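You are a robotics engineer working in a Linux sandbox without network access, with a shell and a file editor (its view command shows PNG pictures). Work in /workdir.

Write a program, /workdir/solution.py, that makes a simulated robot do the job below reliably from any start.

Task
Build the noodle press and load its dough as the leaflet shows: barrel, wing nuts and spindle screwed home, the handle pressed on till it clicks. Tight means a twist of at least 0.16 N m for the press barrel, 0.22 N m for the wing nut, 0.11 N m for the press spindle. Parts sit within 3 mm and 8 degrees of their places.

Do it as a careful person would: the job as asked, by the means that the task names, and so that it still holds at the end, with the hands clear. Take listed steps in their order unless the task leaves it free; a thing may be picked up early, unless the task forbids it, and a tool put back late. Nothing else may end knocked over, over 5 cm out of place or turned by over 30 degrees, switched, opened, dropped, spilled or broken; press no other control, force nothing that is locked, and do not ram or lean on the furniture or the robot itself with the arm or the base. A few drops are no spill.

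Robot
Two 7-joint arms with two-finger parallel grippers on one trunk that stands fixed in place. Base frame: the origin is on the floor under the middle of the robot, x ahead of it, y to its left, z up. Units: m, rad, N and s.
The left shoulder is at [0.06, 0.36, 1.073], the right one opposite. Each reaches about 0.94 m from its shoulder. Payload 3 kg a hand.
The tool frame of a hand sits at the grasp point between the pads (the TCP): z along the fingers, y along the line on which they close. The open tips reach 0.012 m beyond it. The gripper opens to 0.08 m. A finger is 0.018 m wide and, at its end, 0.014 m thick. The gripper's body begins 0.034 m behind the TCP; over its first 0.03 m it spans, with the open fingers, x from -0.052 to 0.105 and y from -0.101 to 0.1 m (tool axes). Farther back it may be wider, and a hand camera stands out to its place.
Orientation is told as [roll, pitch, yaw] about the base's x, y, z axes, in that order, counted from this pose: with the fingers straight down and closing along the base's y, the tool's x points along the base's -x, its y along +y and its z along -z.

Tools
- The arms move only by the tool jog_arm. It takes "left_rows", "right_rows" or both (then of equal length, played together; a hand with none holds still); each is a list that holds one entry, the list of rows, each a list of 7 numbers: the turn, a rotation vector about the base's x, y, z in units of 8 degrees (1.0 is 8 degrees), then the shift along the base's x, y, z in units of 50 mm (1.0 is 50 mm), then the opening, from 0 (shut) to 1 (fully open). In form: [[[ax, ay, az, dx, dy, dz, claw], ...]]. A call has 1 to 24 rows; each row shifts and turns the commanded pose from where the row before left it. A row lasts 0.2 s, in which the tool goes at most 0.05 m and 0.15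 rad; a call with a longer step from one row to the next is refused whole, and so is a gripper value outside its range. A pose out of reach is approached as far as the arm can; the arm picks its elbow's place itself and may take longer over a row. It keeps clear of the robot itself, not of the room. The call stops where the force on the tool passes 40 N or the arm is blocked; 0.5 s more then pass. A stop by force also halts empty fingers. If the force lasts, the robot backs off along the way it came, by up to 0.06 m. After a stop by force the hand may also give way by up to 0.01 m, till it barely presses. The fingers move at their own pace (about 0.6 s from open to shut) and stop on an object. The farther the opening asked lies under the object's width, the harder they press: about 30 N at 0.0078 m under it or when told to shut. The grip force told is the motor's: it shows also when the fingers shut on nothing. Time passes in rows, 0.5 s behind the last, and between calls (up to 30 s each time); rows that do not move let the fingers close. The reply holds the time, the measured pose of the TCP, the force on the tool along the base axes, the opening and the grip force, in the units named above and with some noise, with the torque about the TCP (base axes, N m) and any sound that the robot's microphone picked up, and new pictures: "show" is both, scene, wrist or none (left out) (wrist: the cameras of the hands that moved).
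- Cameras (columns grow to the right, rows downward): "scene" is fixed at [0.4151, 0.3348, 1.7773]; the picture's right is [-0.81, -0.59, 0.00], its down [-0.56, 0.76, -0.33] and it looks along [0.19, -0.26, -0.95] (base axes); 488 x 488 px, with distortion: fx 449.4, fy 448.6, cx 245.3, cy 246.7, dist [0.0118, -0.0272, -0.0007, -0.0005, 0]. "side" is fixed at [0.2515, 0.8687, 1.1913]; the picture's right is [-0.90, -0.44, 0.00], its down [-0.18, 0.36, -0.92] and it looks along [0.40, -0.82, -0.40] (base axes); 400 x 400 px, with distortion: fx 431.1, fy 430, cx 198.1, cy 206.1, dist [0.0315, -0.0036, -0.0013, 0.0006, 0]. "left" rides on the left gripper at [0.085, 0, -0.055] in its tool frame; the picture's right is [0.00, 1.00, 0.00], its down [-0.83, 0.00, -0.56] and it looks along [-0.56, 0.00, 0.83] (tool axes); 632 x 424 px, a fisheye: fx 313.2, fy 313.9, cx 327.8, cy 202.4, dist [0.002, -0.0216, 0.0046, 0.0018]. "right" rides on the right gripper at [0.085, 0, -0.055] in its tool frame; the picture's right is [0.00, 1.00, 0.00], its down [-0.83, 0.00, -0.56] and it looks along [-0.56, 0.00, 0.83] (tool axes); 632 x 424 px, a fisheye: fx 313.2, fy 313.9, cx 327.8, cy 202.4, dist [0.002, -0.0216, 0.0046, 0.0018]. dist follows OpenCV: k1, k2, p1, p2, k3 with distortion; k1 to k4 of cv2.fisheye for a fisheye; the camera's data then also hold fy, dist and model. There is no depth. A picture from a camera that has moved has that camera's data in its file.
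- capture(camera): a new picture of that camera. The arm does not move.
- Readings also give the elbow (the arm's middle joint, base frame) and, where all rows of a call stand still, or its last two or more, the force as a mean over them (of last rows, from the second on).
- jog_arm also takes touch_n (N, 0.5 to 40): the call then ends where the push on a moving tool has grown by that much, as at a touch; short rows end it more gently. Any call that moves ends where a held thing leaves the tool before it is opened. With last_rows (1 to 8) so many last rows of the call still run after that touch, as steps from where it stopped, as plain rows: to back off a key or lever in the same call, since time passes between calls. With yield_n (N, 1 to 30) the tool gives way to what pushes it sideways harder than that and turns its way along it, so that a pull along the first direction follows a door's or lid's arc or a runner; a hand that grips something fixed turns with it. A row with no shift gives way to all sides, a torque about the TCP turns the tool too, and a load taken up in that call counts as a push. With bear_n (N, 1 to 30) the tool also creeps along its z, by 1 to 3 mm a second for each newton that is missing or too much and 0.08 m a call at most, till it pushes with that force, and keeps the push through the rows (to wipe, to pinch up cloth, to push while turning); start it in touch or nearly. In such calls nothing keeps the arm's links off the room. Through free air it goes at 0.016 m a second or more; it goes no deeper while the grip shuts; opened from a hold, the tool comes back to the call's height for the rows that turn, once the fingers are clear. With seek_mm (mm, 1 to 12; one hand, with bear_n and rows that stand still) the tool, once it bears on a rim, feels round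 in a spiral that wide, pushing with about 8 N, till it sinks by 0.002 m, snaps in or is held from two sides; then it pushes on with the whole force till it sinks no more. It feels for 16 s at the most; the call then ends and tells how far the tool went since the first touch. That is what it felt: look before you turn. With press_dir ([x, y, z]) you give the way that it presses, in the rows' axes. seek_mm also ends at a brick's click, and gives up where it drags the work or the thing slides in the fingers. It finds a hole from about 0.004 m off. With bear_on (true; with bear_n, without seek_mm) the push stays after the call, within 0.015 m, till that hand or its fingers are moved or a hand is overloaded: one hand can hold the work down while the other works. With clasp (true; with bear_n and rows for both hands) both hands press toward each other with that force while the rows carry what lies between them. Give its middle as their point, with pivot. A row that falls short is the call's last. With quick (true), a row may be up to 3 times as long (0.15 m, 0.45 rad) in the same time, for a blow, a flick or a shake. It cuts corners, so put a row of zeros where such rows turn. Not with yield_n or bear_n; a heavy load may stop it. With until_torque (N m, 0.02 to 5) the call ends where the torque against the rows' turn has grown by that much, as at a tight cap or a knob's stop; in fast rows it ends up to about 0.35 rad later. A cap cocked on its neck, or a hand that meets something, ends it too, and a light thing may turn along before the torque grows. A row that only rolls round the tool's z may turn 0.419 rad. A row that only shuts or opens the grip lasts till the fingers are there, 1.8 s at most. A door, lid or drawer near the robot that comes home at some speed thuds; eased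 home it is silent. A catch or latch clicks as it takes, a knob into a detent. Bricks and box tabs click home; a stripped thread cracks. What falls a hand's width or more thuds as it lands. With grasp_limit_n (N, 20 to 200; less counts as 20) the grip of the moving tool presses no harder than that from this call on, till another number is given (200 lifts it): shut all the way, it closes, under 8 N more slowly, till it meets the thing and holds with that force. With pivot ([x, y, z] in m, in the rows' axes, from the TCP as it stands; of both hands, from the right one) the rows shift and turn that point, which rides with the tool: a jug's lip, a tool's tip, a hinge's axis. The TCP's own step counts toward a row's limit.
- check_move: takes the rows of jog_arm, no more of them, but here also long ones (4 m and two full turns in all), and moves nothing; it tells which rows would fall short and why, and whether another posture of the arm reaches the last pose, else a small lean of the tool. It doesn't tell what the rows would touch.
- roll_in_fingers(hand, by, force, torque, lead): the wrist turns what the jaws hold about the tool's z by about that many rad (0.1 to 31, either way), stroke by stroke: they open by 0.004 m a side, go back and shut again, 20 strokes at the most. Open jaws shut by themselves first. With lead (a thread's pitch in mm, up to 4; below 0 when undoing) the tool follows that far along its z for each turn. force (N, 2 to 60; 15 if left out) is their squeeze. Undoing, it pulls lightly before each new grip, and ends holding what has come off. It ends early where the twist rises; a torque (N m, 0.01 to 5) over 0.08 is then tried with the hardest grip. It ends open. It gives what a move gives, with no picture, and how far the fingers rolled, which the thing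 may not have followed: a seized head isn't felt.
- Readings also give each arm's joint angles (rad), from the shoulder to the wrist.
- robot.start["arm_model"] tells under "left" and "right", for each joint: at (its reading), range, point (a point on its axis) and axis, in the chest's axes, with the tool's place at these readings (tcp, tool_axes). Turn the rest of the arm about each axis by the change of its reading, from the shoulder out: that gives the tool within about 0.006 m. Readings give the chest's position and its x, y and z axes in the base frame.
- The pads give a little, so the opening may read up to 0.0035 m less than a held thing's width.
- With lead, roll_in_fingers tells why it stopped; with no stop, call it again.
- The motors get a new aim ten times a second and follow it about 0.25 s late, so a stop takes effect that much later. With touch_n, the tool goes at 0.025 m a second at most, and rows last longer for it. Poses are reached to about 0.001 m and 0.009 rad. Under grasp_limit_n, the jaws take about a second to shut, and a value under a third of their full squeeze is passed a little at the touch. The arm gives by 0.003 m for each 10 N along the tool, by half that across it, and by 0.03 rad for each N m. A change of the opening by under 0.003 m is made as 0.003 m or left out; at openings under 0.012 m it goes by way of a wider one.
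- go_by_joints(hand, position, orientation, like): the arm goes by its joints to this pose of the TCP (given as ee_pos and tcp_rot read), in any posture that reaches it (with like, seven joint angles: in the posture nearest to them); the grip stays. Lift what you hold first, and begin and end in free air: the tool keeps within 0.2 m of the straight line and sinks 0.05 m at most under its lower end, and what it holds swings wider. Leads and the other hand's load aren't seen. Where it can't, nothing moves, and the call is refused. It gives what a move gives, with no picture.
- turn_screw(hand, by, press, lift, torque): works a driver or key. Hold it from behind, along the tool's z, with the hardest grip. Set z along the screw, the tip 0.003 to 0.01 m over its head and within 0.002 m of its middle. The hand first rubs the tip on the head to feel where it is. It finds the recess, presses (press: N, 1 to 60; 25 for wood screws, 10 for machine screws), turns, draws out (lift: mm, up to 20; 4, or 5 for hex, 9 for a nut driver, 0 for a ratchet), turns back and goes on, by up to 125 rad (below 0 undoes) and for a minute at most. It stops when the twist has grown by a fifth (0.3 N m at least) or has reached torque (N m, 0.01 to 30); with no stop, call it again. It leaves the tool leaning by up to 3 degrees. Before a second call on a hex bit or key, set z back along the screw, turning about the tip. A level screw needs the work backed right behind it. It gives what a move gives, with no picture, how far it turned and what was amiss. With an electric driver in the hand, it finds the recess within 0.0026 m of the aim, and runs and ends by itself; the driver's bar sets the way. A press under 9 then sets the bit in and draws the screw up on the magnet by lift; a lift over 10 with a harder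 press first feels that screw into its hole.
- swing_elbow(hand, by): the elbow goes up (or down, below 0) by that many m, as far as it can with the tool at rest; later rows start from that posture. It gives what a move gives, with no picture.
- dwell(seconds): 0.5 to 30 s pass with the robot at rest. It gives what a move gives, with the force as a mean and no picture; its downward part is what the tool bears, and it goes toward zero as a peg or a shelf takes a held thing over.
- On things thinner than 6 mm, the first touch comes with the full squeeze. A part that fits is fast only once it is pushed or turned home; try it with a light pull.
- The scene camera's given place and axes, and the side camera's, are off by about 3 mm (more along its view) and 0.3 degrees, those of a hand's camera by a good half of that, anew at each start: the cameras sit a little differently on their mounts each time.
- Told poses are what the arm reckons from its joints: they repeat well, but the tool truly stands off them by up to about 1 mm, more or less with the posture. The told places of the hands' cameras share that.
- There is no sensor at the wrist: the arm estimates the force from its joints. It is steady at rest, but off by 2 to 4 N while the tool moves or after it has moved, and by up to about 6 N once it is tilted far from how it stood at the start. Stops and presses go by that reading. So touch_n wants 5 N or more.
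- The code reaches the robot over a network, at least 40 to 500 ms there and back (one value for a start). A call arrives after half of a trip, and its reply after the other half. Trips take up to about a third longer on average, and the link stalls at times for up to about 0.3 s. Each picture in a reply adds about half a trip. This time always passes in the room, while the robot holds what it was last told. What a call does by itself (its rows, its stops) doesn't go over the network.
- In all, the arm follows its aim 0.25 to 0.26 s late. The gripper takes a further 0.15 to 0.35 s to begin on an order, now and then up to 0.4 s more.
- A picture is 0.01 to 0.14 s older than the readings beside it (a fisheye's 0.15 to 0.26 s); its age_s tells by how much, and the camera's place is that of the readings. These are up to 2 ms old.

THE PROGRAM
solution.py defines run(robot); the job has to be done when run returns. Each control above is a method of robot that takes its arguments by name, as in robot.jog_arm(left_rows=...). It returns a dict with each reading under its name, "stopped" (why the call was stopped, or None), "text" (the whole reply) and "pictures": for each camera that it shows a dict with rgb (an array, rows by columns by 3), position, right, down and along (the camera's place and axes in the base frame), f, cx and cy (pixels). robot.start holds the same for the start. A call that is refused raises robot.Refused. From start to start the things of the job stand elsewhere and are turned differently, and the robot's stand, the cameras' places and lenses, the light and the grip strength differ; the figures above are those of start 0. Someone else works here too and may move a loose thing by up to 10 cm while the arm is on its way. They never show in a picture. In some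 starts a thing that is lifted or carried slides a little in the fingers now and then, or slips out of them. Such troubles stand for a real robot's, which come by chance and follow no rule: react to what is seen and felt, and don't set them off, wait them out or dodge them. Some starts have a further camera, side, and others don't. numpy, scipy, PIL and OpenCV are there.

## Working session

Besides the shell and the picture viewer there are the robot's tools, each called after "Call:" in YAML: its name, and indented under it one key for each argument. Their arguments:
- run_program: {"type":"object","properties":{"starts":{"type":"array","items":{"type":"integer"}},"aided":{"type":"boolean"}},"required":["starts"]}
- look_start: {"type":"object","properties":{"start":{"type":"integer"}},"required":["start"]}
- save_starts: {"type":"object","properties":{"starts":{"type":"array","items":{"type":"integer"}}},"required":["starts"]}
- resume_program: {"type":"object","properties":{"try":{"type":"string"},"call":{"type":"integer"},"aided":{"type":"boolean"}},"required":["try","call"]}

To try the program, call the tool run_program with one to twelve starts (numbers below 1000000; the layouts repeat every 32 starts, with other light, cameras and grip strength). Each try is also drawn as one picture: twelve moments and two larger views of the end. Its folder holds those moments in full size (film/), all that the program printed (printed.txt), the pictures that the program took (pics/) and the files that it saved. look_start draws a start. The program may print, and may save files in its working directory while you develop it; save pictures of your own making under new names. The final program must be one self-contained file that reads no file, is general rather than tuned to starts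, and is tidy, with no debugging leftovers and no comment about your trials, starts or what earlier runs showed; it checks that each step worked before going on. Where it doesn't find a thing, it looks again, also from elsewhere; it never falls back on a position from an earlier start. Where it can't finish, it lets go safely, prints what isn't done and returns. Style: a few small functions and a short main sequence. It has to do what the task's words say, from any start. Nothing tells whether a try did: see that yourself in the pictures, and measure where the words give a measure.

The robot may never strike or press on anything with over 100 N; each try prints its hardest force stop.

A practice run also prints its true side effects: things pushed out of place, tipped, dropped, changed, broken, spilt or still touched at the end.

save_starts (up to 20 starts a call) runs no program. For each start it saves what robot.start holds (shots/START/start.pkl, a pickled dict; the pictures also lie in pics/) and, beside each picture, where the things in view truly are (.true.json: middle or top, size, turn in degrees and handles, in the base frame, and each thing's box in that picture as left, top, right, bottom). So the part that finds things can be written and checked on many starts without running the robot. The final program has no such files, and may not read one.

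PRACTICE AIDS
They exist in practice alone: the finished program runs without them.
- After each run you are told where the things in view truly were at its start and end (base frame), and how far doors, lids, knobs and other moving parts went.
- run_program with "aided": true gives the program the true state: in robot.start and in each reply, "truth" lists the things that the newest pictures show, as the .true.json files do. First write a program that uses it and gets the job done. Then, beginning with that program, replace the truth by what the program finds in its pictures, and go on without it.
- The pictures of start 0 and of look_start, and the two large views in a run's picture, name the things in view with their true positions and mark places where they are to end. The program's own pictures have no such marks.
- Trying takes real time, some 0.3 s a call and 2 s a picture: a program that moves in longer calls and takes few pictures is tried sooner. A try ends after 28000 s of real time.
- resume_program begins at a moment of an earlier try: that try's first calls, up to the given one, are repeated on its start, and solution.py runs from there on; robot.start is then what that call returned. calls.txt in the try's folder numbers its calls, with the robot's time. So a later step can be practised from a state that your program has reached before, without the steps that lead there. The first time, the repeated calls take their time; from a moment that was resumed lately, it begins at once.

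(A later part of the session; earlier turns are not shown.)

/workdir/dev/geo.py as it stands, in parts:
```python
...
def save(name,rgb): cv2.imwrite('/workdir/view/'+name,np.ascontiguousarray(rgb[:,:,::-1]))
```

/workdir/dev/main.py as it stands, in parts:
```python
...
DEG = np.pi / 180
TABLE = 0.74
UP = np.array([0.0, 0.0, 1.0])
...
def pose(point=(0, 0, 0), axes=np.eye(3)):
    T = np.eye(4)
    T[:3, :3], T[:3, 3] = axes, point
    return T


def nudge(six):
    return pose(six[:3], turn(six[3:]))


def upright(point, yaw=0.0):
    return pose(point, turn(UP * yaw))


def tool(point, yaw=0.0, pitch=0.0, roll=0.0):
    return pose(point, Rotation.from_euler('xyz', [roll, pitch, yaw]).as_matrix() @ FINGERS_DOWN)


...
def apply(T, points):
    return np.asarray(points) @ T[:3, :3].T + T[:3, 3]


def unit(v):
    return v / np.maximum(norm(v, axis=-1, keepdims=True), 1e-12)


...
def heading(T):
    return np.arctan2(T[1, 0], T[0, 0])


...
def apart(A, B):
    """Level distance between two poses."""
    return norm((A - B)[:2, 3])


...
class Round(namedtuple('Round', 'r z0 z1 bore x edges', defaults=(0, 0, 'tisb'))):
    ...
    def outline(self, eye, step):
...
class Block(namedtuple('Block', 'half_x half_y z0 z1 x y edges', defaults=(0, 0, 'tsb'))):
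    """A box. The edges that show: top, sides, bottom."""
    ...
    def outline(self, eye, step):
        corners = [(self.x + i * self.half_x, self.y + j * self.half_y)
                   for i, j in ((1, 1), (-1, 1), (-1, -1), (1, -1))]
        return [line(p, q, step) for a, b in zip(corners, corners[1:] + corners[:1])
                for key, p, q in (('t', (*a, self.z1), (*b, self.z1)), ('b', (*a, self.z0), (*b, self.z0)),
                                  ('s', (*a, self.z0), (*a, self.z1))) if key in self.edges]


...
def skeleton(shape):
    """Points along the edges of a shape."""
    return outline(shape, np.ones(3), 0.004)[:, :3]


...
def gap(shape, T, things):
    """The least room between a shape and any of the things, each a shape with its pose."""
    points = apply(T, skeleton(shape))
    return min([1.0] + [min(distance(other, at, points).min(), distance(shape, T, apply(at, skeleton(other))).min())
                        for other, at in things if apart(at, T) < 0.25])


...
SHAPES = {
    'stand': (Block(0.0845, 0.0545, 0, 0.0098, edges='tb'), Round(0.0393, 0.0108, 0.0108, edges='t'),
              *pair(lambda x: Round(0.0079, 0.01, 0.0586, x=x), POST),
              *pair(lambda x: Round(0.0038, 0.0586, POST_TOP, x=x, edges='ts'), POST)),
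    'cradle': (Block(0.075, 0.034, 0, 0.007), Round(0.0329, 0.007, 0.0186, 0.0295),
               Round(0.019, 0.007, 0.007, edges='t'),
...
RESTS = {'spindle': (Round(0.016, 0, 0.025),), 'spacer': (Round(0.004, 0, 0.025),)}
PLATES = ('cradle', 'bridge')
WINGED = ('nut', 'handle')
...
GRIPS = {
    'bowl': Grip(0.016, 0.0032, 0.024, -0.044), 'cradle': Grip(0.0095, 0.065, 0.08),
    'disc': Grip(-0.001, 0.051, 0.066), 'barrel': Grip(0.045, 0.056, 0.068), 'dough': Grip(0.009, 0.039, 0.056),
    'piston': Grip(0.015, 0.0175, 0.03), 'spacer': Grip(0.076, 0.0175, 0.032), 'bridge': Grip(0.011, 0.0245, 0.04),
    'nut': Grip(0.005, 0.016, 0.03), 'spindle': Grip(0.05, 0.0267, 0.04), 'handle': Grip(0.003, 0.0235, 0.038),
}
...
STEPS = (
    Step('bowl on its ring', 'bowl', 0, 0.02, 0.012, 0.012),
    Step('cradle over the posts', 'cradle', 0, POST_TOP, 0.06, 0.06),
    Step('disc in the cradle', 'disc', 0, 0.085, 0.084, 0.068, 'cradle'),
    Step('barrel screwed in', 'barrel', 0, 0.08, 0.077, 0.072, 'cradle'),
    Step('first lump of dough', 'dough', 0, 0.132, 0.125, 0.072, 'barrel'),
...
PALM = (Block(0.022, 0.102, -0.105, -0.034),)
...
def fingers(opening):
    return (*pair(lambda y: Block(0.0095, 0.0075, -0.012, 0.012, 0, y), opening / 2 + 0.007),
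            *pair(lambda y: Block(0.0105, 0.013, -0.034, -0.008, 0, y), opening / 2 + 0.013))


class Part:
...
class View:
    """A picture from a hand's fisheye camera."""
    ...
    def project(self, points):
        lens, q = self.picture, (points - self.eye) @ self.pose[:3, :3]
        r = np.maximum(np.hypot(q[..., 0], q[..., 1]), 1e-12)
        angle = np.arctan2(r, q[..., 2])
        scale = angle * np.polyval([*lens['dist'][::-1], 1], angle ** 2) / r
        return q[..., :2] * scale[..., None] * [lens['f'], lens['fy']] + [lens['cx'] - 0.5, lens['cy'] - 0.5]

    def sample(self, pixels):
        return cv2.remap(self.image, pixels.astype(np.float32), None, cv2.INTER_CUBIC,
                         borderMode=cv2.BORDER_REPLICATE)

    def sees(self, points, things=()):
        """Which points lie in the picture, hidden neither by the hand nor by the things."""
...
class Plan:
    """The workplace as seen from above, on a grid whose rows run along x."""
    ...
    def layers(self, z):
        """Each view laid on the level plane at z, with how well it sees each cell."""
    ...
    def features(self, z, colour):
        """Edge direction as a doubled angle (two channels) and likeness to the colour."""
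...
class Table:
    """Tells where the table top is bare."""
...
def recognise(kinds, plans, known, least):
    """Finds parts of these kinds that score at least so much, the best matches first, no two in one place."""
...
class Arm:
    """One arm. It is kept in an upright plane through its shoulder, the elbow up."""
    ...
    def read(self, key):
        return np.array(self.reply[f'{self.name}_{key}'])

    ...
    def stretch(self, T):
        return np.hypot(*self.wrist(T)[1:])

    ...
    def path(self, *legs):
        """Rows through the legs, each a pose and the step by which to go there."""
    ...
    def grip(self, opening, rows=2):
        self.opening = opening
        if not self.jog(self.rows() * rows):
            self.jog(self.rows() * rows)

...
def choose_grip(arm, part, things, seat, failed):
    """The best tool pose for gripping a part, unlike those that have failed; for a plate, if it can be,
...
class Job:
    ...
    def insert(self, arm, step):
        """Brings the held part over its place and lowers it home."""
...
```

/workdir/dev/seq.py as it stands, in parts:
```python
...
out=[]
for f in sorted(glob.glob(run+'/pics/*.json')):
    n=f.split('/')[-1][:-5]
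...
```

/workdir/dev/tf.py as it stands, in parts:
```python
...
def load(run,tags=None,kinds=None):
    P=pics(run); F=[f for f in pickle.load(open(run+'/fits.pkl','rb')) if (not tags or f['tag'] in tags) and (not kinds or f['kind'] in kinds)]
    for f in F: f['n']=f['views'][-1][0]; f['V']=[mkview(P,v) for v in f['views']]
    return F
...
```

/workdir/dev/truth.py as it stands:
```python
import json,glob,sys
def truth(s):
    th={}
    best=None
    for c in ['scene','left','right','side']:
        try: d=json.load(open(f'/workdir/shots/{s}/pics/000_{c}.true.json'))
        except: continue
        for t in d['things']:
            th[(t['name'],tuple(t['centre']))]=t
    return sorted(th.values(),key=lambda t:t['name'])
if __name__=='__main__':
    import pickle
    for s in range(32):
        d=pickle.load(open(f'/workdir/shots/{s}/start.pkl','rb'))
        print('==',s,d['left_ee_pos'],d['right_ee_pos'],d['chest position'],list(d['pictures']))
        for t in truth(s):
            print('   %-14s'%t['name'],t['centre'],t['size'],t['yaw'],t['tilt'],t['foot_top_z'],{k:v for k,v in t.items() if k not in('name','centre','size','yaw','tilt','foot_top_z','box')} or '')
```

```bash
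cd /workdir; cat > dev/pv.py <<'EOF'
"""Views of a self-contained run: view(run,'002_left',opening)."""
import sys,glob,json; sys.path.insert(0,'/workdir/dev')
from main import *
from PIL import Image
def view(run,name,opening=.08,mount=np.zeros(6)):
    d=json.load(open(f'{run}/pics/{name}.json')); d['rgb']=np.array(Image.open(f'{run}/pics/{name}.png').convert('RGB'))
    A=np.array([d['right'],d['down'],d['along']]); z=unit(-.56*A[1]+.83*A[2]); x=unit(-.83*A[1]-.56*A[2])
    T=pose(np.array(d['position'])-.085*x+.055*z,np.array([x,np.cross(z,x),z]).T)
    return View(d,(fingers(opening)+PALM,T),mount)
def names(run,a=1,b=9999):
    return [f.split('/')[-1][:-4] for f in sorted(glob.glob(run+'/pics/*.png')) if a<=int(f.split('/')[-1][:3])<=b and f[-8:-4] in('left','ight')]
EOF
cat > /tmp/t235.py <<'EOF'
import sys; sys.path.insert(0,'/workdir/dev')
from pv import *
run='/workdir/runs/037_start235'
V=[view(run,n) for n in names(run)]
plans=[Plan(V[:4]),Plan(V[4:])]
parts=recognise(['stand']+[s.kind for s in STEPS],plans,[],.76)
for p in parts: print(p.kind,p.pose[:3,3].round(3),round(heading(p.pose)/DEG))
stand=[p for p in parts if p.kind=='stand'][0]
t=Table(V,stand.pose)
plan=t.plan
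tot=0;w=0.03
for im,wt in plan.layers(TABLE):
    tot=tot+im*wt[...,None]; w=w+wt[...,None]
top=(tot/w).clip(0,255).astype(np.uint8)
around = apply(stand.pose, outline([Block(0.105, 0.075, 0, 0, edges='t')], UP, 0.004)[:, :3])
colours = np.vstack([view.sample(view.project(around)[None])[0][view.sees(around)] for view in V])
red, green, blue = np.log(np.median(colours, axis=0) + 6)
print(np.median(colours,axis=0),red-green,blue-green)
lk=plan.features(TABLE, (red - green, blue - green, 0.11))[..., 2]
img=np.hstack([top[::-1,::-1],np.dstack([(lk*255).astype(np.uint8)]*3)[::-1,::-1]])
img=np.vstack([img,np.hstack([np.dstack([t.bare*255]*3)[::-1,::-1],np.dstack([(w[...,0].clip(0,1)*255).astype(np.uint8)]*3)[::-1,::-1]])])
Image.fromarray(img).save('/workdir/view/t235.png'); print(img.shape, plan.corner)
EOF
python3 /tmp/t235.py
```

```text
dough [ 0.595 -0.189  0.744] 0
nut [ 0.683 -0.279  0.744] 93
spacer [ 0.793 -0.112  0.744] 0
disc [0.61  0.238 0.753] 0
nut [ 0.687 -0.115  0.744] 81
piston [ 0.593 -0.282  0.744] 0
spacer [ 0.792 -0.166  0.744] 0
bowl [0.712 0.4   0.744] 0
stand [0.776 0.05  0.74 ] 76
dough [ 0.597 -0.114  0.744] 0
bridge [0.83  0.377 0.749] 99
barrel [0.707 0.265 0.744] 0
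spindle [ 0.71  -0.205  0.744] 0
handle [ 0.79  -0.256  0.744] 88
cradle [0.611 0.366 0.752] 90
[120.869644  84.771866  58.648445] 0.33481073 -0.3393855
(1264, 1968, 3) [ 0.1741 -0.7004]
```

View /workdir/view/t235.png

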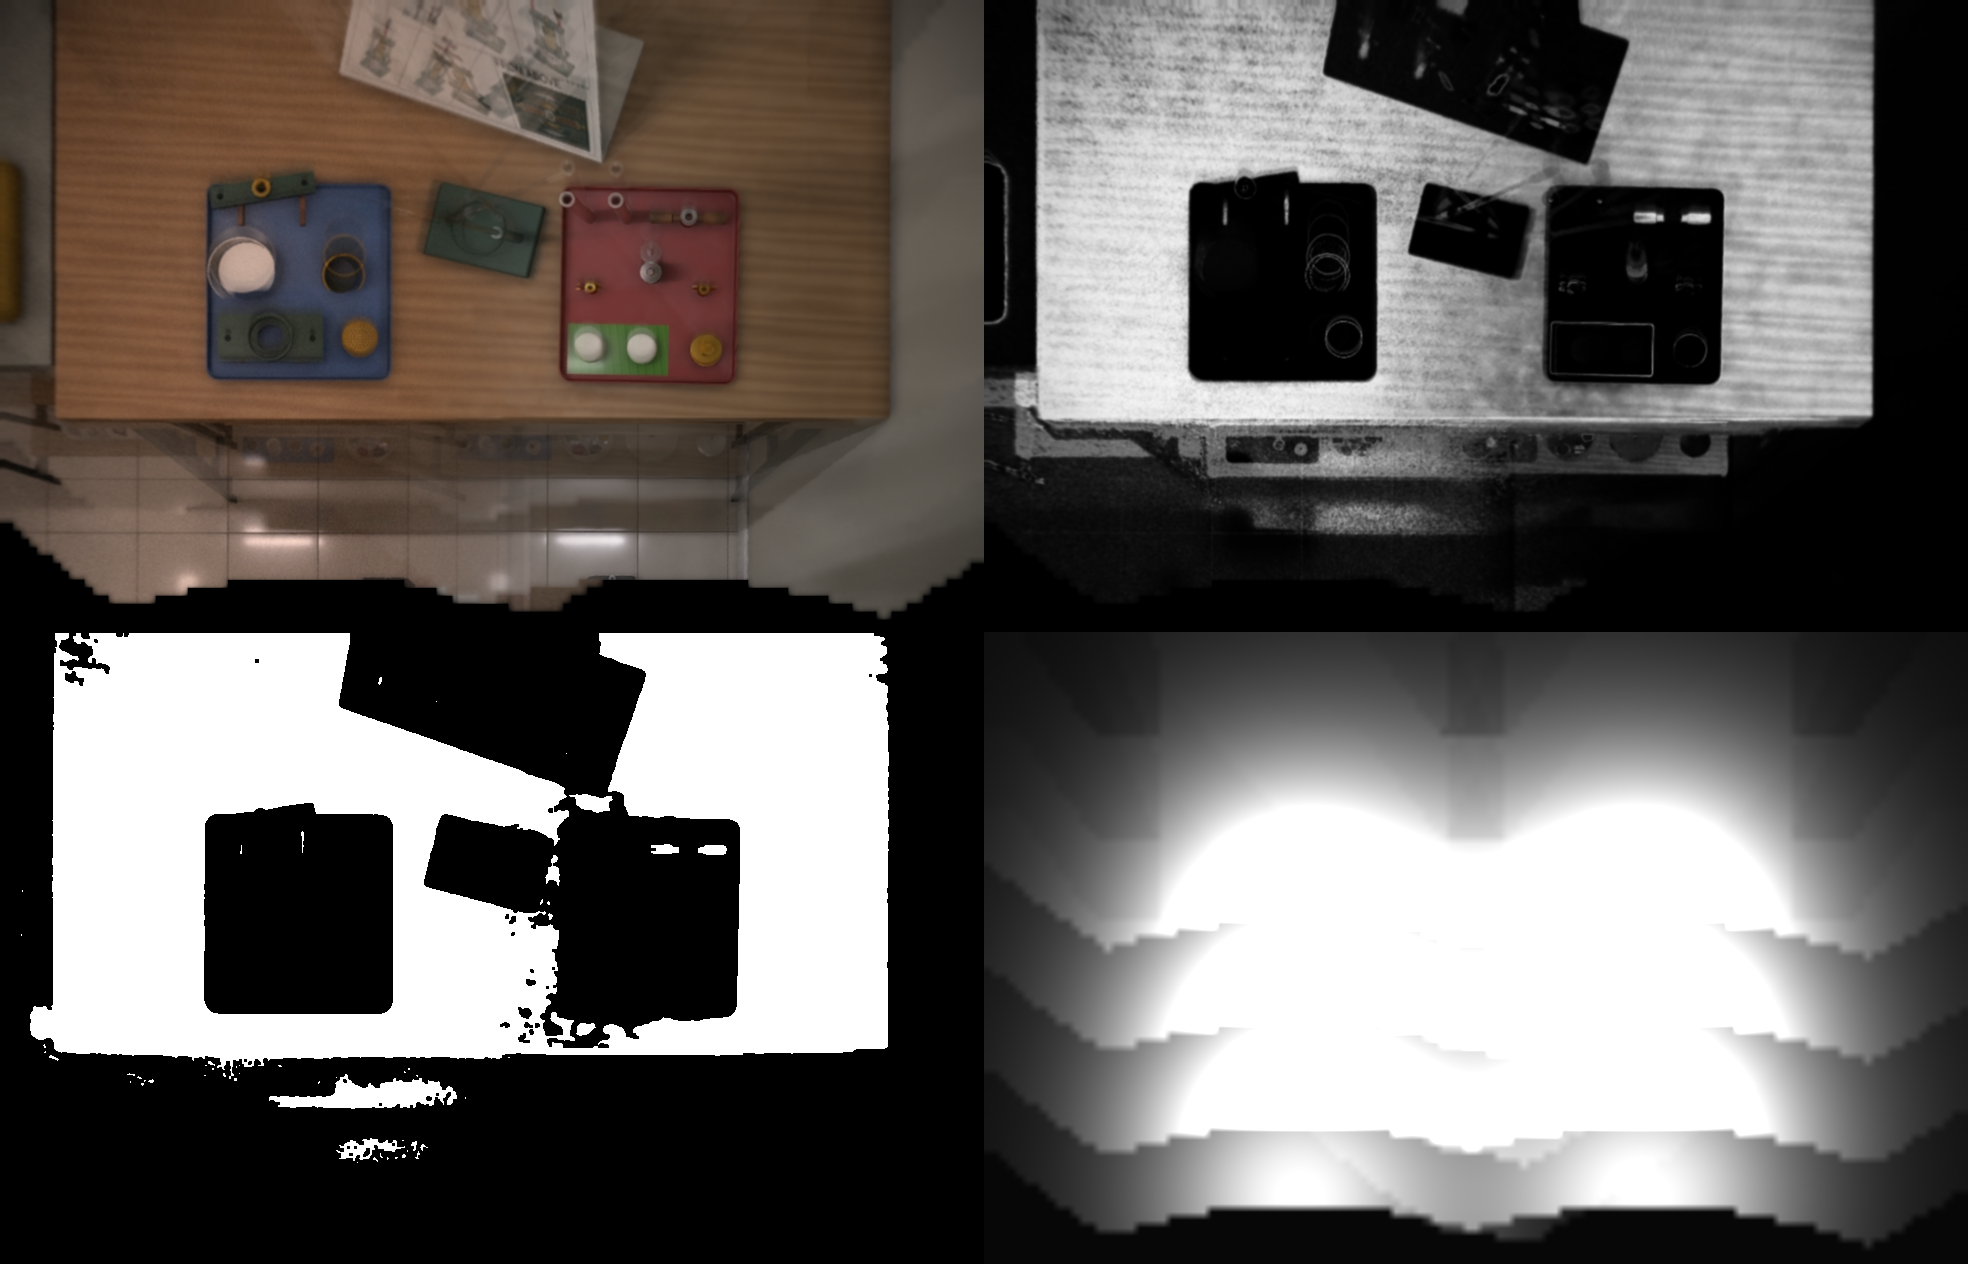

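```bash
cd /workdir; python3 - <<'EOF'
from PIL import Image
r='runs/037_start237/pics/'
ims=[Image.open(r+n+'.png').convert('RGB') for n in ('303_right','306_right','332_right','335_right')]
W=Image.new('RGB',(1264,848))
for i,im in enumerate(ims): W.paste(im,((i%2)*632,(i//2)*424))
W.save('view/t237.png')
EOF
grep -v -E "jog_arm$|capture$|go_by_joints$" runs/037_start238/calls.txt | head; sed -n 1,80p dev/mock.py
```

```text
"""Kinematic mock: catches Python errors on the main path and on retry paths."""
import sys,pickle,os,time
sys.path.insert(0,'/workdir/dev')
import main as M
from main import *
import tfind
s=int(sys.argv[1]); FAIL=sys.argv[2:]; V=os.environ.get('V')
class Rob:
    class Refused(Exception): pass
    def __init__(r):
        r.start=pickle.load(open('/workdir/shots/0/start.pkl','rb')); r.st={k:v for k,v in r.start.items() if k!='pictures'}; r.t=0; r.n=0; r.job=None; r.turned=0
    def T(r,h): return tool(r.st[h+'_ee_pos'],*r.st[h+'_tcp_rot'][::-1])
    def put(r,h,T): r.st[h+'_ee_pos']=T[:3,3].tolist(); r.st[h+'_tcp_rot']=tool_angles(T).tolist()
    def rep(r,**k): r.n+=1; r.t+=.3; return {**r.st,'time':r.t,'stopped':None,**k}
    def jog_arm(r,**k):
        stop=None; heard=None
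        for a in r.job.arms:
            h=a.name
            if h+'_rows' not in k: continue
            rows=k[h+'_rows'][0]; assert 1<=len(rows)<=24,len(rows); T=r.T(h)
            for row in rows:
                sp,sh=np.array(row[:3])*8*DEG,np.array(row[3:6])*.05
                pure=norm(sh)==0 and norm(np.cross(unit(sp),T[:3,2]))<.08
                assert norm(sh)<=.05 and norm(sp)<=(.419 if pure else .15),(row,T); assert 0<=row[6]<=1
                if 'until_torque' in k:
                    kind=a.part.kind
                    if r.turned+norm(sp)>THREADS[kind].turns*2*np.pi+.3: stop='torque'; break
                    r.turned+=norm(sp)
                T=pose(T[:3,3]+sh,turn(sp)@T[:3,:3]); r.t+=max(.2,norm(sh)/.025*('touch_n' in k))
            r.put(h,T); o=rows[-1][6]*.08
            w=GRIPS[a.part.kind].width if a.part else .007
            r.st[h+'_gripper_width']=max(o,w); r.st[h+'_grip_force']=30. if o<=w else 0.
            if not a.part: r.turned=0 if len(k)==1 and r.job.arms[0].part is None and r.job.arms[1].part is None else r.turned
            if 'bear_n' in k: heard='snap'
        r.t+=.5
        return r.rep(stopped=stop,heard=heard)
    def go_by_joints(r,hand,position,orientation,like):
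        a=[a for a in r.job.arms if a.name==hand][0]; T=tool(position,*orientation[::-1]); assert a.stretch(T)<.716,(a.stretch(T),position); assert -3.65<like[-1]<2.08,like
        r.put(hand,T); r.t+=2.5; return r.rep()
    def capture(r,camera):
        p=dict(r.start['pictures'][camera]); T=r.T(camera); p['position']=apply(T,[.085,0,-.055]); A=T[:3,:3]
        p['right'],p['down'],p['along']=A@[0,1,0],A@[-.83,0,-.56],A@[-.56,0,.83]; r.t+=.3
        return r.rep(pictures={camera:p})
rob=Rob()
init=M.Job.__init__
def i2(self,robot): init(self,robot); rob.job=self
M.Job.__init__=i2
cnt={}
def adj(shape,views,place,slack,others=(),start=3):
    x=np.zeros(len(slack)); place(x); f=sys._getframe(); names=[]
    while f: names.append(f.f_code.co_name); f=f.f_back
    kind=[k for k in SHAPES if SHAPES[k]==shape][0]
    for key in FAIL:
        tag,k,n=key.split(':')
        if tag in names and k==kind:
            cnt[key]=cnt.get(key,0)+1
            if cnt[key]<=int(n): return x,.05
    return x,.8
M.adjust=adj
from truth import truth
TR=truth(s); P=[]; TRAYS=[]; KIND={v:k for k,v in tfind.NAME.items()}
for t in TR:
    if t['name'] in KIND: P.append((KIND[t['name']],upright(t['centre'],t['yaw']*DEG)@nudge([0,0,0,t['tilt']*DEG*(t['tilt']>15),0,0])@pose((0,0,-t['size'][2]/2))))
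    else: TRAYS.append(((Block(t['size'][0]/2,t['size'][1]/2,0,.01),),upright([*t['centre'][:2],.74],t['yaw']*DEG)))
D=dict(P); F=upright(D['barrel'][:3,3]*[1,1,0]+[0,0,.74],heading(D['barrel'])); q=apply(inv(F),[D[k][:3,3] for k in('bowl','barrel','disc')]); lo,hi=q.min(0)-.06,q.max(0)+.06
TRAYS.append(((Block(*(hi-lo)[:2]/2,0,.01,*(hi+lo)[:2]/2),),F))
class Tab:
    def __init__(s,*a): s.things=[(p.shape[:1],p.pose,p) for p in rob.job.parts if p.kind in PLATES+('stand',)]
    def room(s,lifted=()):
        th=TRAYS+[(a,b) for a,b,p in s.things if p not in lifted]
        return lambda pts: min(min(distance(sh,T,np.c_[pts[:,:2],pts[:,0]*0+T[2,3]+.003]).min() for sh,T in th),pts[:,0].min()-.33)
M.Table=Tab
M.refine_turned=lambda kind,T,views,others=():M.refine(kind,T,views,others)
def rec(kinds,plans,known,least):
    out=[]; kinds=list(kinds); job=rob.job
    for k,T in P:
        if k in kinds:
            kinds.remove(k); out.append(Part(k,job.stand.pose if k=='stand' and job.stand else getattr(job,'last',{}).get(k,T) if k in PLATES else T))
    return out
sv=M.Job.survey
```

View /workdir/view/t237.png

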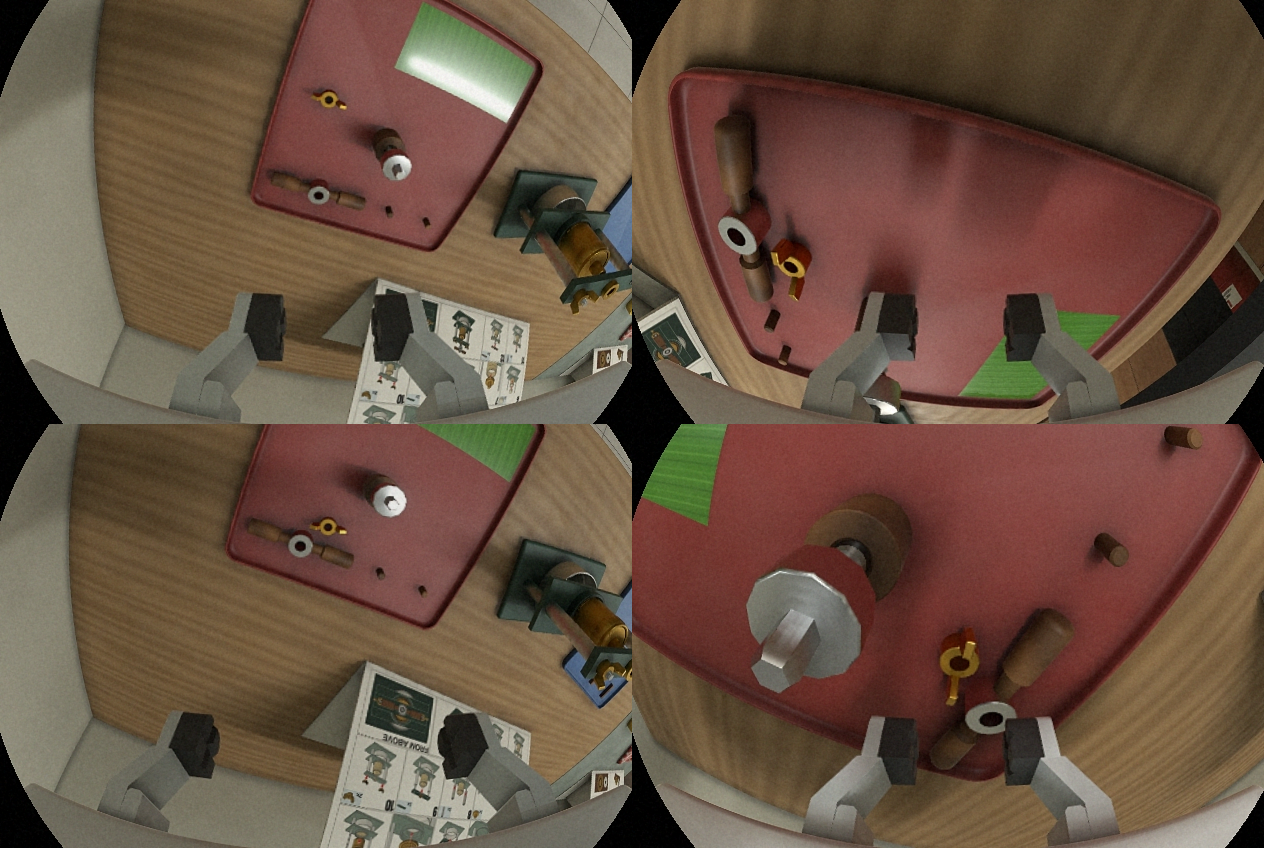

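```bash
cd /workdir; sed -n 80,120p dev/mock.py; cat dev/truth.py; python3 - <<'EOF'
import sys; sys.path.insert(0,'/workdir/dev')
from truth import truth
for s in (0,11,13):
    for t in truth(s): 
        if 'tray' in t['name']: print(s,t)
EOF
```

```text
sv=M.Job.survey
def s2(self,w=True,with_stand=None):
    self.last={p.kind:p.pose for p in self.parts}; sv(self,w if with_stand is None else with_stand)
M.Job.survey=s2
M.recognise=rec
do=M.Job.do
def d2(self,step):
    t,c=rob.t,time.process_time(); rob.turned=0; do(self,step); V and print('%s %.0f+%.1f'%(step.kind,rob.t-t,time.process_time()-c),end=' | ')
M.Job.do=d2
G=os.environ.get('G'); cl=M.Job.close
def c2(self,a):
    p=a.part; T=a.now; th=self.things(p)
    b=min(gap(BODY,T,th+[(p.shape,p.pose)]),apply(T,skeleton(BODY))[:,2].min()-TABLE-.013); f=gap(fingers(GRIPS[p.kind].opening),T,th); lean=np.arccos(min(1,-T[2,2]))/DEG
    if G and (b<.015 or f<.005 or lean>3): print('%s b%.0f f%.0f lean%.0f rel%.0f;'%(p.kind,b*1e3,f*1e3,lean,np.arccos(min(1,-(inv(p.pose)@T)[2,2]))/DEG),end=' ')
    return cl(self,a)
M.Job.close=c2
rl=M.Job.release
def r2(self,a):
    p=a.part; T=a.now; th=self.things(p); b=gap(BODY,T,th); lean=np.arccos(min(1,-T[2,2]))/DEG
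    if G and (b<.008 and p.kind not in('barrel','spacer') or lean>3): print('REL %s b%.0f lean%.0f;'%(p.kind,b*1e3,lean),end=' ')
    return rl(self,a)
M.Job.release=r2
M.run(rob); print(s,rob.n,'calls','%.0f s'%rob.t,np.round((rob.job.stand.pose-D['stand'])[:2,3],2))
import json,glob,sys
def truth(s):
    th={}
    best=None
    for c in ['scene','left','right','side']:
        try: d=json.load(open(f'/workdir/shots/{s}/pics/000_{c}.true.json'))
        except: continue
        for t in d['things']:
            th[(t['name'],tuple(t['centre']))]=t
    return sorted(th.values(),key=lambda t:t['name'])
if __name__=='__main__':
    import pickle
    for s in range(32):
        d=pickle.load(open(f'/workdir/shots/{s}/start.pkl','rb'))
        print('==',s,d['left_ee_pos'],d['right_ee_pos'],d['chest position'],list(d['pictures']))
        for t in truth(s):
            print('   %-14s'%t['name'],t['centre'],t['size'],t['yaw'],t['tilt'],t['foot_top_z'],{k:v for k,v in t.items() if k not in('name','centre','size','yaw','tilt','foot_top_z','box')} or '')
0 {'name': 'red tray', 'centre': [0.695, -0.2, 0.755], 'size': [0.26, 0.29, 0.03], 'yaw': -90.0, 'tilt': 0, 'foot_top_z': [0.74, 0.77], 'box': [157, 169, 283, 217]}
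11 {'name': 'red tray', 'centre': [0.69, -0.199, 0.755], 'size': [0.26, 0.29, 0.03], 'yaw': -91.0, 'tilt': 0, 'foot_top_z': [0.74, 0.77], 'box': [130, 166, 221, 204]}
13 {'name': 'red tray', 'centre': [0.645, -0.2, 0.755], 'size': [0.26, 0.29, 0.03], 'yaw': -90.0, 'tilt': 0, 'foot_top_z': [0.74, 0.77], 'box': [138, 174, 241, 208]}
```

```bash
cd /workdir; cat > dev/crowd.py <<'EOF'
"""crowd.py KINDS N : how often a part, moved by up to 10 cm, has no clear grip."""
import sys; sys.path.insert(0,'/workdir/dev')
import main as M, pickle, tfind
from main import *
from truth import truth
class R: start=pickle.load(open('/workdir/shots/0/start.pkl','rb'))
arms=[Arm(R,'left'),Arm(R,'right')]; KIND={v:k for k,v in tfind.NAME.items()}
rng=np.random.default_rng(1)
def jaw(part,T):
    return fingers(part.grip(T).opening if hasattr(part,'grip') else GRIPS[part.kind].opening)
for kind in sys.argv[1].split(','):
    out=[]
    while len(out)<int(sys.argv[2]):
        s=rng.integers(32); P=[]
        for t in truth(s):
            if t['name'] in KIND: P.append(Part(KIND[t['name']],upright(t['centre'],t['yaw']*DEG)@nudge([0,0,0,t['tilt']*DEG*(t['tilt']>15),0,0])@pose((0,0,-t['size'][2]/2))))
        rests=[(RESTS[p.kind],p.pose) for p in P if p.kind in RESTS]
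        order=[st.kind for st in STEPS]; gone=set(order[:order.index(kind)])
        stand=[p for p in P if p.kind=='stand'][0]; stand.pose[0,3]=min(stand.pose[0,3],.66)
        mine=[p for p in P if p.kind==kind]; part=mine[rng.integers(len(mine))]
        th=[(p.shape,p.pose) for p in P if p is not part and p.kind not in gone]+[(SHAPES[st.kind],stand.pose@pose((st.x,0,st.seat))) for st in STEPS if st.kind in gone]
        a=rng.uniform(0,7); r=rng.uniform(.03,.1); z=part.pose[2,3] if kind not in ('disc',)+PLATES else TABLE+.004
        part.pose=upright([part.pose[0,3]+r*np.cos(a),part.pose[1,3]+r*np.sin(a),z],heading(part.pose)+rng.uniform(-.35,.35))
        if gap(part.shape,part.pose,th+rests)<.004: continue
        arm=min(arms,key=lambda arm: arm.stretch(tool(part.pose[:3,3])))
        step=STEPS[order.index(kind)]
        T=choose_grip(arm,part,th+rests,stand.pose@pose((step.x,0,step.stop)),[])
        out.append((-1,0,0) if T is None else (gap(jaw(part,T),T,th+rests),np.arccos(min(1,-T[2,2]))/DEG,abs(T[:3,1]@part.pose[:3,0])))
        if out[-1][0]<.001 and len(sys.argv)>3: print(s,part.pose[:2,3].round(3),round(heading(part.pose)/DEG),out[-1])
    o=np.array(out)
    print(kind,'none %.2f  <1mm %.2f  <3mm %.2f leaned %.2f'%((o[:,0]<0).mean(),(o[:,0]<.001).mean(),(o[:,0]<.003).mean(),(o[:,1]>3).mean()),'skew>.31 %.2f >.9 %.2f'%((o[:,2]>.31).mean(),(o[:,2]>.9).mean()) if kind in WINGED else '',flush=True)
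EOF
(timeout 560 python3 dev/crowd.py nut,handle,dough,piston,spacer 100 > /tmp/c1.txt 2>&1 &); timeout 560 python3 dev/crowd.py disc,barrel,bowl,cradle,bridge 60 > /tmp/c2.txt 2>&1; sleep 5; cat /tmp/c1.txt /tmp/c2.txt
```

```text
nut none 0.04  <1mm 0.13  <3mm 0.15 leaned 0.28 skew>.31 0.00 >.9 0.00
handle none 0.09  <1mm 0.21  <3mm 0.21 leaned 0.07 skew>.31 0.00 >.9 0.00
dough none 0.00  <1mm 0.01  <3mm 0.01 leaned 0.03 
piston none 0.00  <1mm 0.00  <3mm 0.00 leaned 0.00 
spacer none 0.00  <1mm 0.00  <3mm 0.00 leaned 0.16 
disc none 0.00  <1mm 0.02  <3mm 0.02 leaned 0.18 
barrel none 0.00  <1mm 0.00  <3mm 0.00 leaned 0.00 
bowl none 0.00  <1mm 0.00  <3mm 0.00 leaned 0.00 
cradle none 0.00  <1mm 0.00  <3mm 0.00 leaned 0.00 
bridge none 0.10  <1mm 0.10  <3mm 0.10 leaned 0.15 
```

```bash
cd /workdir; python3 - <<'EOF'
s=open('dev/crowd.py').read()
s=s.replace("""        if gap(part.shape,part.pose,th+rests)<.004: continue
""","""        if gap(part.shape,part.pose,th+rests)<.004: continue
        sp=[p for p in P0 if p[0]=='spindle'][0][1]; q=apply(inv(sp)@part.pose,skeleton(part.shape))
        if kind in ('nut','handle','dough','piston','spacer') and not (abs(q[:,0]+.005).max()<.122 and abs(q[:,1]+.02).max()<.137): continue
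""").replace("        rests=","        P0=[(p.kind,p.pose.copy()) for p in P]\n        rests=").replace("print(s,part.pose[:2,3].round(3),round(heading(part.pose)/DEG),out[-1])","print(s,part.pose[:2,3].round(3),(apply(inv(sp),part.pose[:3,3])[:2]*1e3).round(),round(heading(inv(sp)@part.pose)/DEG),np.round(out[-1],4),'stand %.0f'%(apart(stand.pose,part.pose)*1e3))")
open('dev/crowd.py','w').write(s)
EOF
(timeout 560 python3 dev/crowd.py nut 100 v > /tmp/c1.txt 2>&1 &); timeout 560 python3 dev/crowd.py handle,bridge 80 v > /tmp/c2.txt 2>&1; sleep 5; cat /tmp/c1.txt /tmp/c2.txt
```

```text
20 [ 0.721 -0.264] [59. 56.] 2 [0. 0. 0.] stand 344
0 [ 0.666 -0.221] [ 16. -49.] 19 [-1  0  0] stand 288
14 [ 0.658 -0.302] [97. 43.] -10 [0. 0. 0.] stand 379
1 [ 0.657 -0.155] [-50.  42.] 12 [0.     0.     0.2588] stand 214
19 [ 0.665 -0.111] [-94.  50.] 9 [0. 0. 0.] stand 171
2 [ 0.728 -0.297] [ -8. -37.] -12 [-1  0  0] stand 277
27 [ 0.669 -0.243] [38. 54.] -13 [ 0.     20.      0.2588] stand 294
22 [ 0.672 -0.271] [63. 52.] 0 [0. 0. 0.] stand 332
18 [ 0.678 -0.222] [ 18. -36.] 18 [-1  0  0] stand 274
11 [ 0.739 -0.212] [ 6. 29.] 13 [-1  0  0] stand 273
0 [ 0.758 -0.247] [42. 43.] -9 [ 0.     20.      0.2588] stand 329
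5 [ 0.493 -0.228] [ 23. -22.] 2 [ 0.     30.      0.1736] stand 292
24 [ 0.77  -0.278] [73. 55.] 7 [0. 0. 0.] stand 367
2 [ 0.808 -0.335] [30. 43.] 13 [7.00e-04 2.00e+01 8.72e-02] stand 341
1 [ 0.592 -0.225] [ 20. -23.] -5 [ 0.     30.      0.0872] stand 292
nut none 0.04  <1mm 0.15  <3mm 0.18 leaned 0.38 skew>.31 0.00 >.9 0.00
16 [ 0.711 -0.206] [ 1. 46.] 13 [0. 0. 0.] stand 296
6 [ 0.673 -0.269] [-36.  58.] 0 [0. 0. 0.] stand 254
8 [ 0.693 -0.226] [18. 29.] 7 [0. 0. 0.] stand 305
14 [ 0.644 -0.221] [16. 29.] -5 [0. 0. 0.] stand 298
3 [ 0.704 -0.248] [-7. 39.] 19 [0. 0. 0.] stand 290
31 [ 0.563 -0.207] [ 2. 48.] 18 [0. 0. 0.] stand 260
4 [ 0.822 -0.288] [-17.  57.] 12 [0. 0. 0.] stand 296
21 [ 0.558 -0.2  ] [-5. 43.] -10 [0. 0. 0.] stand 257
9 [ 0.767 -0.216] [11. 52.] 10 [0. 0. 0.] stand 310
13 [ 0.707 -0.191] [-14.  42.] -6 [0. 0. 0.] stand 266
6 [ 0.663 -0.261] [-44.  48.] -4 [0. 0. 0.] stand 246
10 [ 0.703 -0.235] [30. 38.] -19 [0. 0. 0.] stand 293
6 [ 0.665 -0.289] [-16.  50.] 13 [0. 0. 0.] stand 274
7 [ 0.569 -0.217] [12. 45.] 12 [0. 0. 0.] stand 284
27 [ 0.645 -0.19 ] [-15.  30.] -5 [0. 0. 0.] stand 242
28 [ 0.657 -0.238] [33. 42.] -17 [0. 0. 0.] stand 275
1 [ 0.661 -0.18 ] [-25.  46.] 14 [0. 0. 0.] stand 239
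6 [ 0.669 -0.326] [21. 54.] -1 [0. 0. 0.] stand 311
27 [ 0.663 -0.201] [-4. 48.] 5 [0. 0. 0.] stand 252
3 [ 0.702 -0.26 ] [ 5. 37.] -1 [0. 0. 0.] stand 302
28 [ 0.655 -0.193] [-12.  40.] -6 [0. 0. 0.] stand 230
1 [ 0.674 -0.213] [ 8. 59.] 6 [0. 0. 0.] stand 272
2 [ 0.799 -0.299] [-6. 34.] -10 [0. 0. 0.] stand 305
7 [ 0.579 -0.219] [14. 55.] 0 [0. 0. 0.] stand 287
12 [ 0.648 -0.219] [14. 33.] -5 [0. 0. 0.] stand 291
13 [ 0.702 -0.212] [ 7. 37.] -8 [0. 0. 0.] stand 286
9 [ 0.756 -0.206] [ 1. 41.] -6 [0. 0. 0.] stand 297
18 [ 0.758 -0.229] [23. 44.] -17 [0. 0. 0.] stand 297
16 [ 0.715 -0.193] [-12.  50.] -4 [0. 0. 0.] stand 284
0 [ 0.751 -0.222] [17. 36.] -1 [0. 0. 0.] stand 303
31 [ 0.561 -0.196] [-9. 46.] -3 [0. 0. 0.] stand 249
11 [ 0.743 -0.198] [-7. 33.] 3 [0. 0. 0.] stand 261
handle none 0.00  <1mm 0.40  <3mm 0.41 leaned 0.00 skew>.31 0.00 >.9 0.00
30 [0.961 0.248] [-580.  174.] -19 [-1  0  0] stand 397
4 [0.976 0.17 ] [-475.  211.] 157 [-1  0  0] stand 380
bridge none 0.03  <1mm 0.03  <3mm 0.03 leaned 0.17 
```

```bash
cd /workdir; cat > dev/tl2.py <<'EOF'
"""tl2.py RUN a b : timeline of a self-contained run."""
import sys,glob,json,numpy as np
run=sys.argv[1]; a,b=(int(x) for x in sys.argv[2:4])
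P=[]
for f in sorted(glob.glob(run+'/pics/*.json')):
    n=f.split('/')[-1][:-5]
    if 'true' in n or n[:3]=='000': continue
    d=json.load(open(f)); A=np.array([d['right'],d['down'],d['along']]); z=-.56*A[1]+.83*A[2]; x=-.83*A[1]-.56*A[2]
    p=np.array(d['position'])-.085*x+.055*z
    P.append('[%s %.0f,%.0f,%.0f%s]'%(n[:5].replace('_',''),*(p*1000),' lean%.0f'%np.degrees(np.arccos(-z[2]/np.linalg.norm(z))) if z[2]>-.998 else ''))
P=iter(P); t0=0; out=[]
for l in open(run+'/calls.txt'):
    n,t,_,f=l.split()[:4]; n=int(n); t=float(t)
    s='#%d'%n+next(P)+'\n' if f=='capture' else ('G' if f[0]=='g' else '')+'%.1f'%(t-t0)
    t0=t
    if a<=n<=b: out.append(s)
print(' '.join(out))
EOF
python3 dev/tl2.py runs/037_start238 17 400
```

```text
#17[020r 360,-219,1060]
 G33.3 1.6 #20[024l 695,207,951 lean22]
 G3.1 1.6 #23[028r 678,-51,952 lean22]
 1.9 3.0 1.6 2.9 1.3 1.4 1.6 1.4 1.4 1.9 G2.9 2.0 G4.8 #37[046r 653,130,1030]
 G2.3 #39[048r 623,79,1000]
 G2.3 #41[050r 653,26,1029]
 G2.2 #43[053r 708,25,1000]
 G3.6 G3.1 #46[057l 653,25,1030]
 G2.3 #48[059l 622,77,999]
 G2.4 #50[061l 652,129,1030]
 G2.1 #52[064l 707,131,1000]
 G2.1 1.6 #55[067l 694,205,952 lean22]
 G2.7 1.6 #58[071r 674,-53,952 lean22]
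 1.9 2.9 1.8 3.0 1.8 1.8 2.4 2.5 1.6 1.6 1.4 1.4 2.0 G2.7 2.3 G2.8 #75[093l 632,409,999]
 G1.9 2.8 #78[096l 602,379,811]
 3.4 1.4 3.2 G1.7 #83[102l 610,65,998]
 3.1 #85[105l 612,70,803]
 2.7 2.4 3.6 #89[109l 612,70,999]
 G2.2 #91[112l 501,415,998]
 5.1 #93[114l 501,415,814]
 5.4 1.4 3.2 G2.5 #98[120l 656,65,998]
 1.9 #100[122l 655,65,961]
 1.4 5.4 3.6 2.8 #105[129l 656,66,999]
 G2.8 #107[131l 515,256,998]
 3.0 #109[133l 514,257,804]
 3.5 1.9 3.4 G2.5 #114[139l 655,64,998]
 3.1 #116[141l 654,64,853]
 1.4 1.6 3.0 #120[146l 655,64,998]
 G2.4 #122[148l 614,273,998]
 3.6 #124[150l 614,276,841]
 4.0 1.9 3.2 G1.5 #129[156l 655,63,1015]
 3.1 #131[158l 655,64,893]
 1.8 2.0 1.8 3.5 1.8 3.2 1.9 3.7 1.8 3.7 1.9 3.7 1.8 3.8 1.8 3.5 1.8 4.1 1.4 3.4 3.9 5.0 3.1 1.4 1.3 2.5 #158[190l 654,64,998]
 G2.7 G1.5 #161[193r 502,-191,999]
 3.0 #163[195r 501,-191,805]
 3.2 2.0 3.4 G2.9 #168[201r 653,65,999]
 2.7 #170[203r 651,65,909]
 1.4 2.4 2.6 #174[207r 653,65,999]
 G2.6 #176[209r 503,-121,999]
 3.0 #178[211r 500,-116,805]
 3.3 1.3 1.7 3.4 G2.7 #184[218r 653,66,999]
 2.6 #186[220r 652,66,908]
 1.3 2.2 2.6 #190[224r 652,66,998]
 G2.8 #192[227r 503,-284,998]
 3.0 #194[229r 499,-285,811]
 3.9 1.4 3.2 G3.0 #199[234r 652,66,999]
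 2.6 #201[236r 651,64,914]
 1.3 2.8 2.6 #205[241r 651,64,999]
 G2.2 #207[243r 700,-164,999]
 3.4 #209[245r 695,-164,872]
 3.3 1.4 3.0 G2.3 #214[250r 646,6,1048]
 2.6 #216[252r 646,6,1027]
 1.6 5.4 3.4 2.6 #221[258r 646,6,999]
 G2.0 #223[260r 699,-108,998]
 G2.5 2.4 #226[263r 695,-110,872]
 3.5 1.4 3.0 G2.3 #231[269r 657,126,1046]
 1.9 #233[271r 658,125,1028]
 1.3 5.4 3.4 2.6 #238[276r 658,126,999]
 G3.6 G2.6 #241[280l 752,396,998]
 4.0 #243[282l 750,396,814]
 4.6 1.3 1.0 3.2 G2.4 #249[288l 653,67,998]
 2.5 #251[290l 655,66,964]
 1.4 4.2 2.4 #255[295l 655,64,999]
 G2.6 G2.8 #258[298r 593,-116,999]
 G2.2 3.5 #261[301r 589,-114,801]
 3.7 1.4 3.4 G2.3 #266[306r 647,6,999]
 1.7 #268[308r 646,7,956]
 1.3 2.3 3.2 5.5 3.3 5.3 3.2 4.7 3.2 4.5 3.2 4.7 3.2 4.7 3.6 4.7 3.2 4.9 3.3 4.7 3.2 4.9 3.2 4.9 1.4 5.8 4.3 4.6 4.3 1.5 2.4 #300[344r 647,6,1002]
 G2.7 #302[346r 593,-279,1002]
 G3.2 2.8 #305[349r 587,-280,800]
 3.5 1.4 3.4 G2.8 #310[355r 659,126,1002]
 1.8 #312[357r 657,127,956]
 2.3 2.2 3.2 4.5 3.2 4.2 3.3 4.6 3.2 4.9 3.2 5.2 3.1 4.7 3.6 5.1 3.2 4.7 3.2 4.2 3.6 4.9 3.2 4.7 1.4 5.4 4.0 4.7 5.9 1.3 2.4 #344[392r 658,126,1002]
 G2.7 #346[394r 618,-205,1002]
 2.8 #348[396r 615,-205,846]
 3.9 1.4 3.0 G4.2 #353[401r 651,66,1025]
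 2.5 #355[403r 652,66,994]
 2.2 3.2 4.2 4.8 4.3 5.3 4.2 5.0 4.6 4.8 4.2 5.2 4.2 5.0 4.2 4.8 4.0 2.2 5.4 6.7 1.5 2.2 #378[428r 653,65,1041]
 G2.6 #380[430r 698,-254,1041]
 G2.8 3.0 #383[433r 695,-253,799]
 3.9 1.4 3.8 G1.5 #388[439r 652,67,1041]
 1.7 #390[441r 653,67,997]
 1.4 3.0 2.2 1.2 2.2 3.0 0.9 3.1 #399[450r 652,65,1042]
 G3.3
```

```bash
cd /workdir; python3 dev/tl2.py runs/037_start230 36 230 | grep -v -E "(299|300|-220|-219|-221),10(60|59)\]" | head -60; echo; python3 dev/tl2.py runs/037_start239 100 400 | grep -v -E "(299|300|-220|-219|-221),10(60|59)\]" | cut -c1-100
```

```text
G1.6 2.9 #38[047l 580,287,812]
 3.6 1.4 3.3 G2.0 #43[054l 621,-32,998]
 3.1 #45[056l 621,-31,804]
 3.4 2.5 3.6 #49[062l 621,-30,998]
 G2.6 #51[064l 480,264,999]
 4.2 #53[067l 478,266,814]
 G1.7 #72[090r 480,-221,1061]
 G29.8 #76[095l 477,265,999]
 4.5 #78[097l 478,266,814]
 5.7 1.9 3.3 G2.7 #83[103l 662,-17,998]
 1.9 #85[106l 662,-16,961]
 1.5 5.5 3.6 3.1 #90[112l 662,-16,999]
 G2.6 #92[114l 500,159,998]
 3.2 #94[116l 501,159,804]
 3.3 2.0 3.4 G2.6 #99[122l 662,-17,999]
 3.2 #101[124l 663,-17,851]
 1.6 1.6 3.1 #105[129l 663,-18,998]
 G2.1 #107[131l 598,185,999]
 3.0 #109[133l 599,184,841]
 3.4 2.0 3.2 G1.9 #114[139l 662,-17,1015]
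 2.6 #116[141l 662,-17,891]
 1.5 2.1 1.9 3.9 1.9 3.5 1.9 3.7 1.9 3.7 1.9 3.7 2.2 3.5 1.9 4.3 1.9 4.3 1.4 2.7 3.2 4.6 1.4 2.6 #141[170l 662,-15,999]
 G3.0 G1.7 #144[174r 500,-291,999]
 3.1 #146[176r 501,-292,805]
 G19.1 #174[207r 501,-217,999]
 3.1 #176[209r 501,-216,804]
 3.4 2.2 3.5 G2.6 #181[214r 663,-15,998]
 2.8 #183[216r 662,-14,909]
 1.5 2.4 2.7 #187[221r 662,-14,999]
 G3.1 #189[223r 562,-304,999]
 G6.6 2.8 #192[226r 560,-304,804]
 4.1 1.4 1.9 1.0 3.5 G3.8 #199[234r 661,-14,998]
 2.7 #201[236r 662,-14,908]
 1.6 2.2 2.7 #205[240r 662,-14,998]
 G2.2 #207[242r 662,-14,998]
 G3.1 #209[245r 500,-385,999]
 3.1 #211[247r 501,-385,811]
 3.4 1.5 3.2 G2.9 #216[252r 662,-14,999]
 2.7 #218[254r 662,-15,915]
 1.5 2.6 2.5 #222[259r 662,-14,998]
 G2.3 #224[261r 695,-208,999]
 3.7 #226[263r 697,-212,871]
 3.2 1.5 3.0 G1.7

3.6 1.9 3.4 1.9 3.3 1.9 3.6 1.9 3.8 1.9 3.6 1.5 2.7 3.6 4.8 3.8 1.2 1.2 2.7 #119[147l 609,80,999]
 G2.4 G2.4 #122[150r 499,-189,998]
 3.9 #124[152r 502,-187,805]
 3.4 1.5 1.8 3.5 G2.8 #130[159r 610,81,998]
 2.9 #132[161r 612,79,908]
 1.4 2.5 2.7 #136[166r 612,79,998]
 G2.3 #138[168r 507,-113,998]
 3.1 #140[170r 508,-113,804]
 G19.0 #162[195r 560,-115,998]
 G2.6 2.8 #165[198r 561,-115,804]
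 3.4 2.1 3.5 G2.2 #170[203r 612,80,998]
 2.7 #172[206r 612,78,909]
 1.4 2.3 2.7 #176[210r 611,79,998]
 G2.7 #178[212r 611,79,998]
 G2.8 #180[214r 492,-280,999]
 3.1 #182[216r 493,-280,810]
 3.8 1.5 3.2 G3.0 #187[222r 612,79,998]
 2.8 #189[224r 611,77,915]
 1.5 2.9 2.4 #193[228r 610,78,999]
 G1.6 #195[230r 703,-125,998]
 3.0 #197[233r 702,-124,872]
 3.9 1.5 3.0 G2.4 #202[238r 605,20,1047]
 2.9 #204[240r 604,19,1029]
 1.4 5.5 3.5 3.1 #209[246r 604,19,999]
 G2.3 #211[248r 697,-177,998]
 3.5 #213[250r 698,-179,872]
 3.7 1.5 3.1 G2.3 #218[255r 618,140,1046]
 2.1 #220[257r 617,139,1028]
 1.5 5.4 3.5 2.7 #225[263r 616,139,998]
 G3.4 G3.0 #228[266l 728,409,999]
 3.6 #230[268l 729,409,815]
 G13.6 #254[294l 727,409,998]
 4.0 #256[296l 727,408,815]
 4.8 1.5 3.2 G2.5 #261[302l 611,81,997]
 2.9 #263[304l 609,81,963]
 1.5 4.3 2.3 #267[308l 608,81,999]
 G2.4 G2.0 #270[311r 583,-283,999]
 G3.1 2.9 #273[314r 583,-284,801]
 G5.3 #298[341r 583,-283,998]
 G2.6 2.9 #301[344r 583,-283,800]
 3.7 1.4 3.5 G2.2 #306[349r 604,21,999]
 1.8 #308[351r 606,20,957]
 1.5 2.4 3.2 5.0 3.7 5.5 3.3 4.6 3.3 4.6 3.3 4.8 3.2 4.7 3.7 4.6 3.3 4.6 3.3 4.7 3.7 4.3 3.3 5.4 1.5
 G1.7 #343[390r 597,-120,1002]
 G2.2 2.9 #346[393r 597,-120,801]
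 3.9 1.5 3.4 G2.6 #351[398r 617,140,1002]
 1.9 #353[400r 618,139,957]
 2.6 2.2 1.7 1.5 1.2 0.9 1.9 3.3 4.7 3.3 4.9 3.3 4.6 3.3 4.8 3.3 5.2 3.3 5.0 3.6 5.0 3.3 4.1 3.2 4.8
 G2.9 #392[442r 614,-211,1003]
 3.1 #394[444r 615,-210,846]
 4.1 1.3 3.1 G4.4 #399[449r 612,79,1024]
 2.5
```

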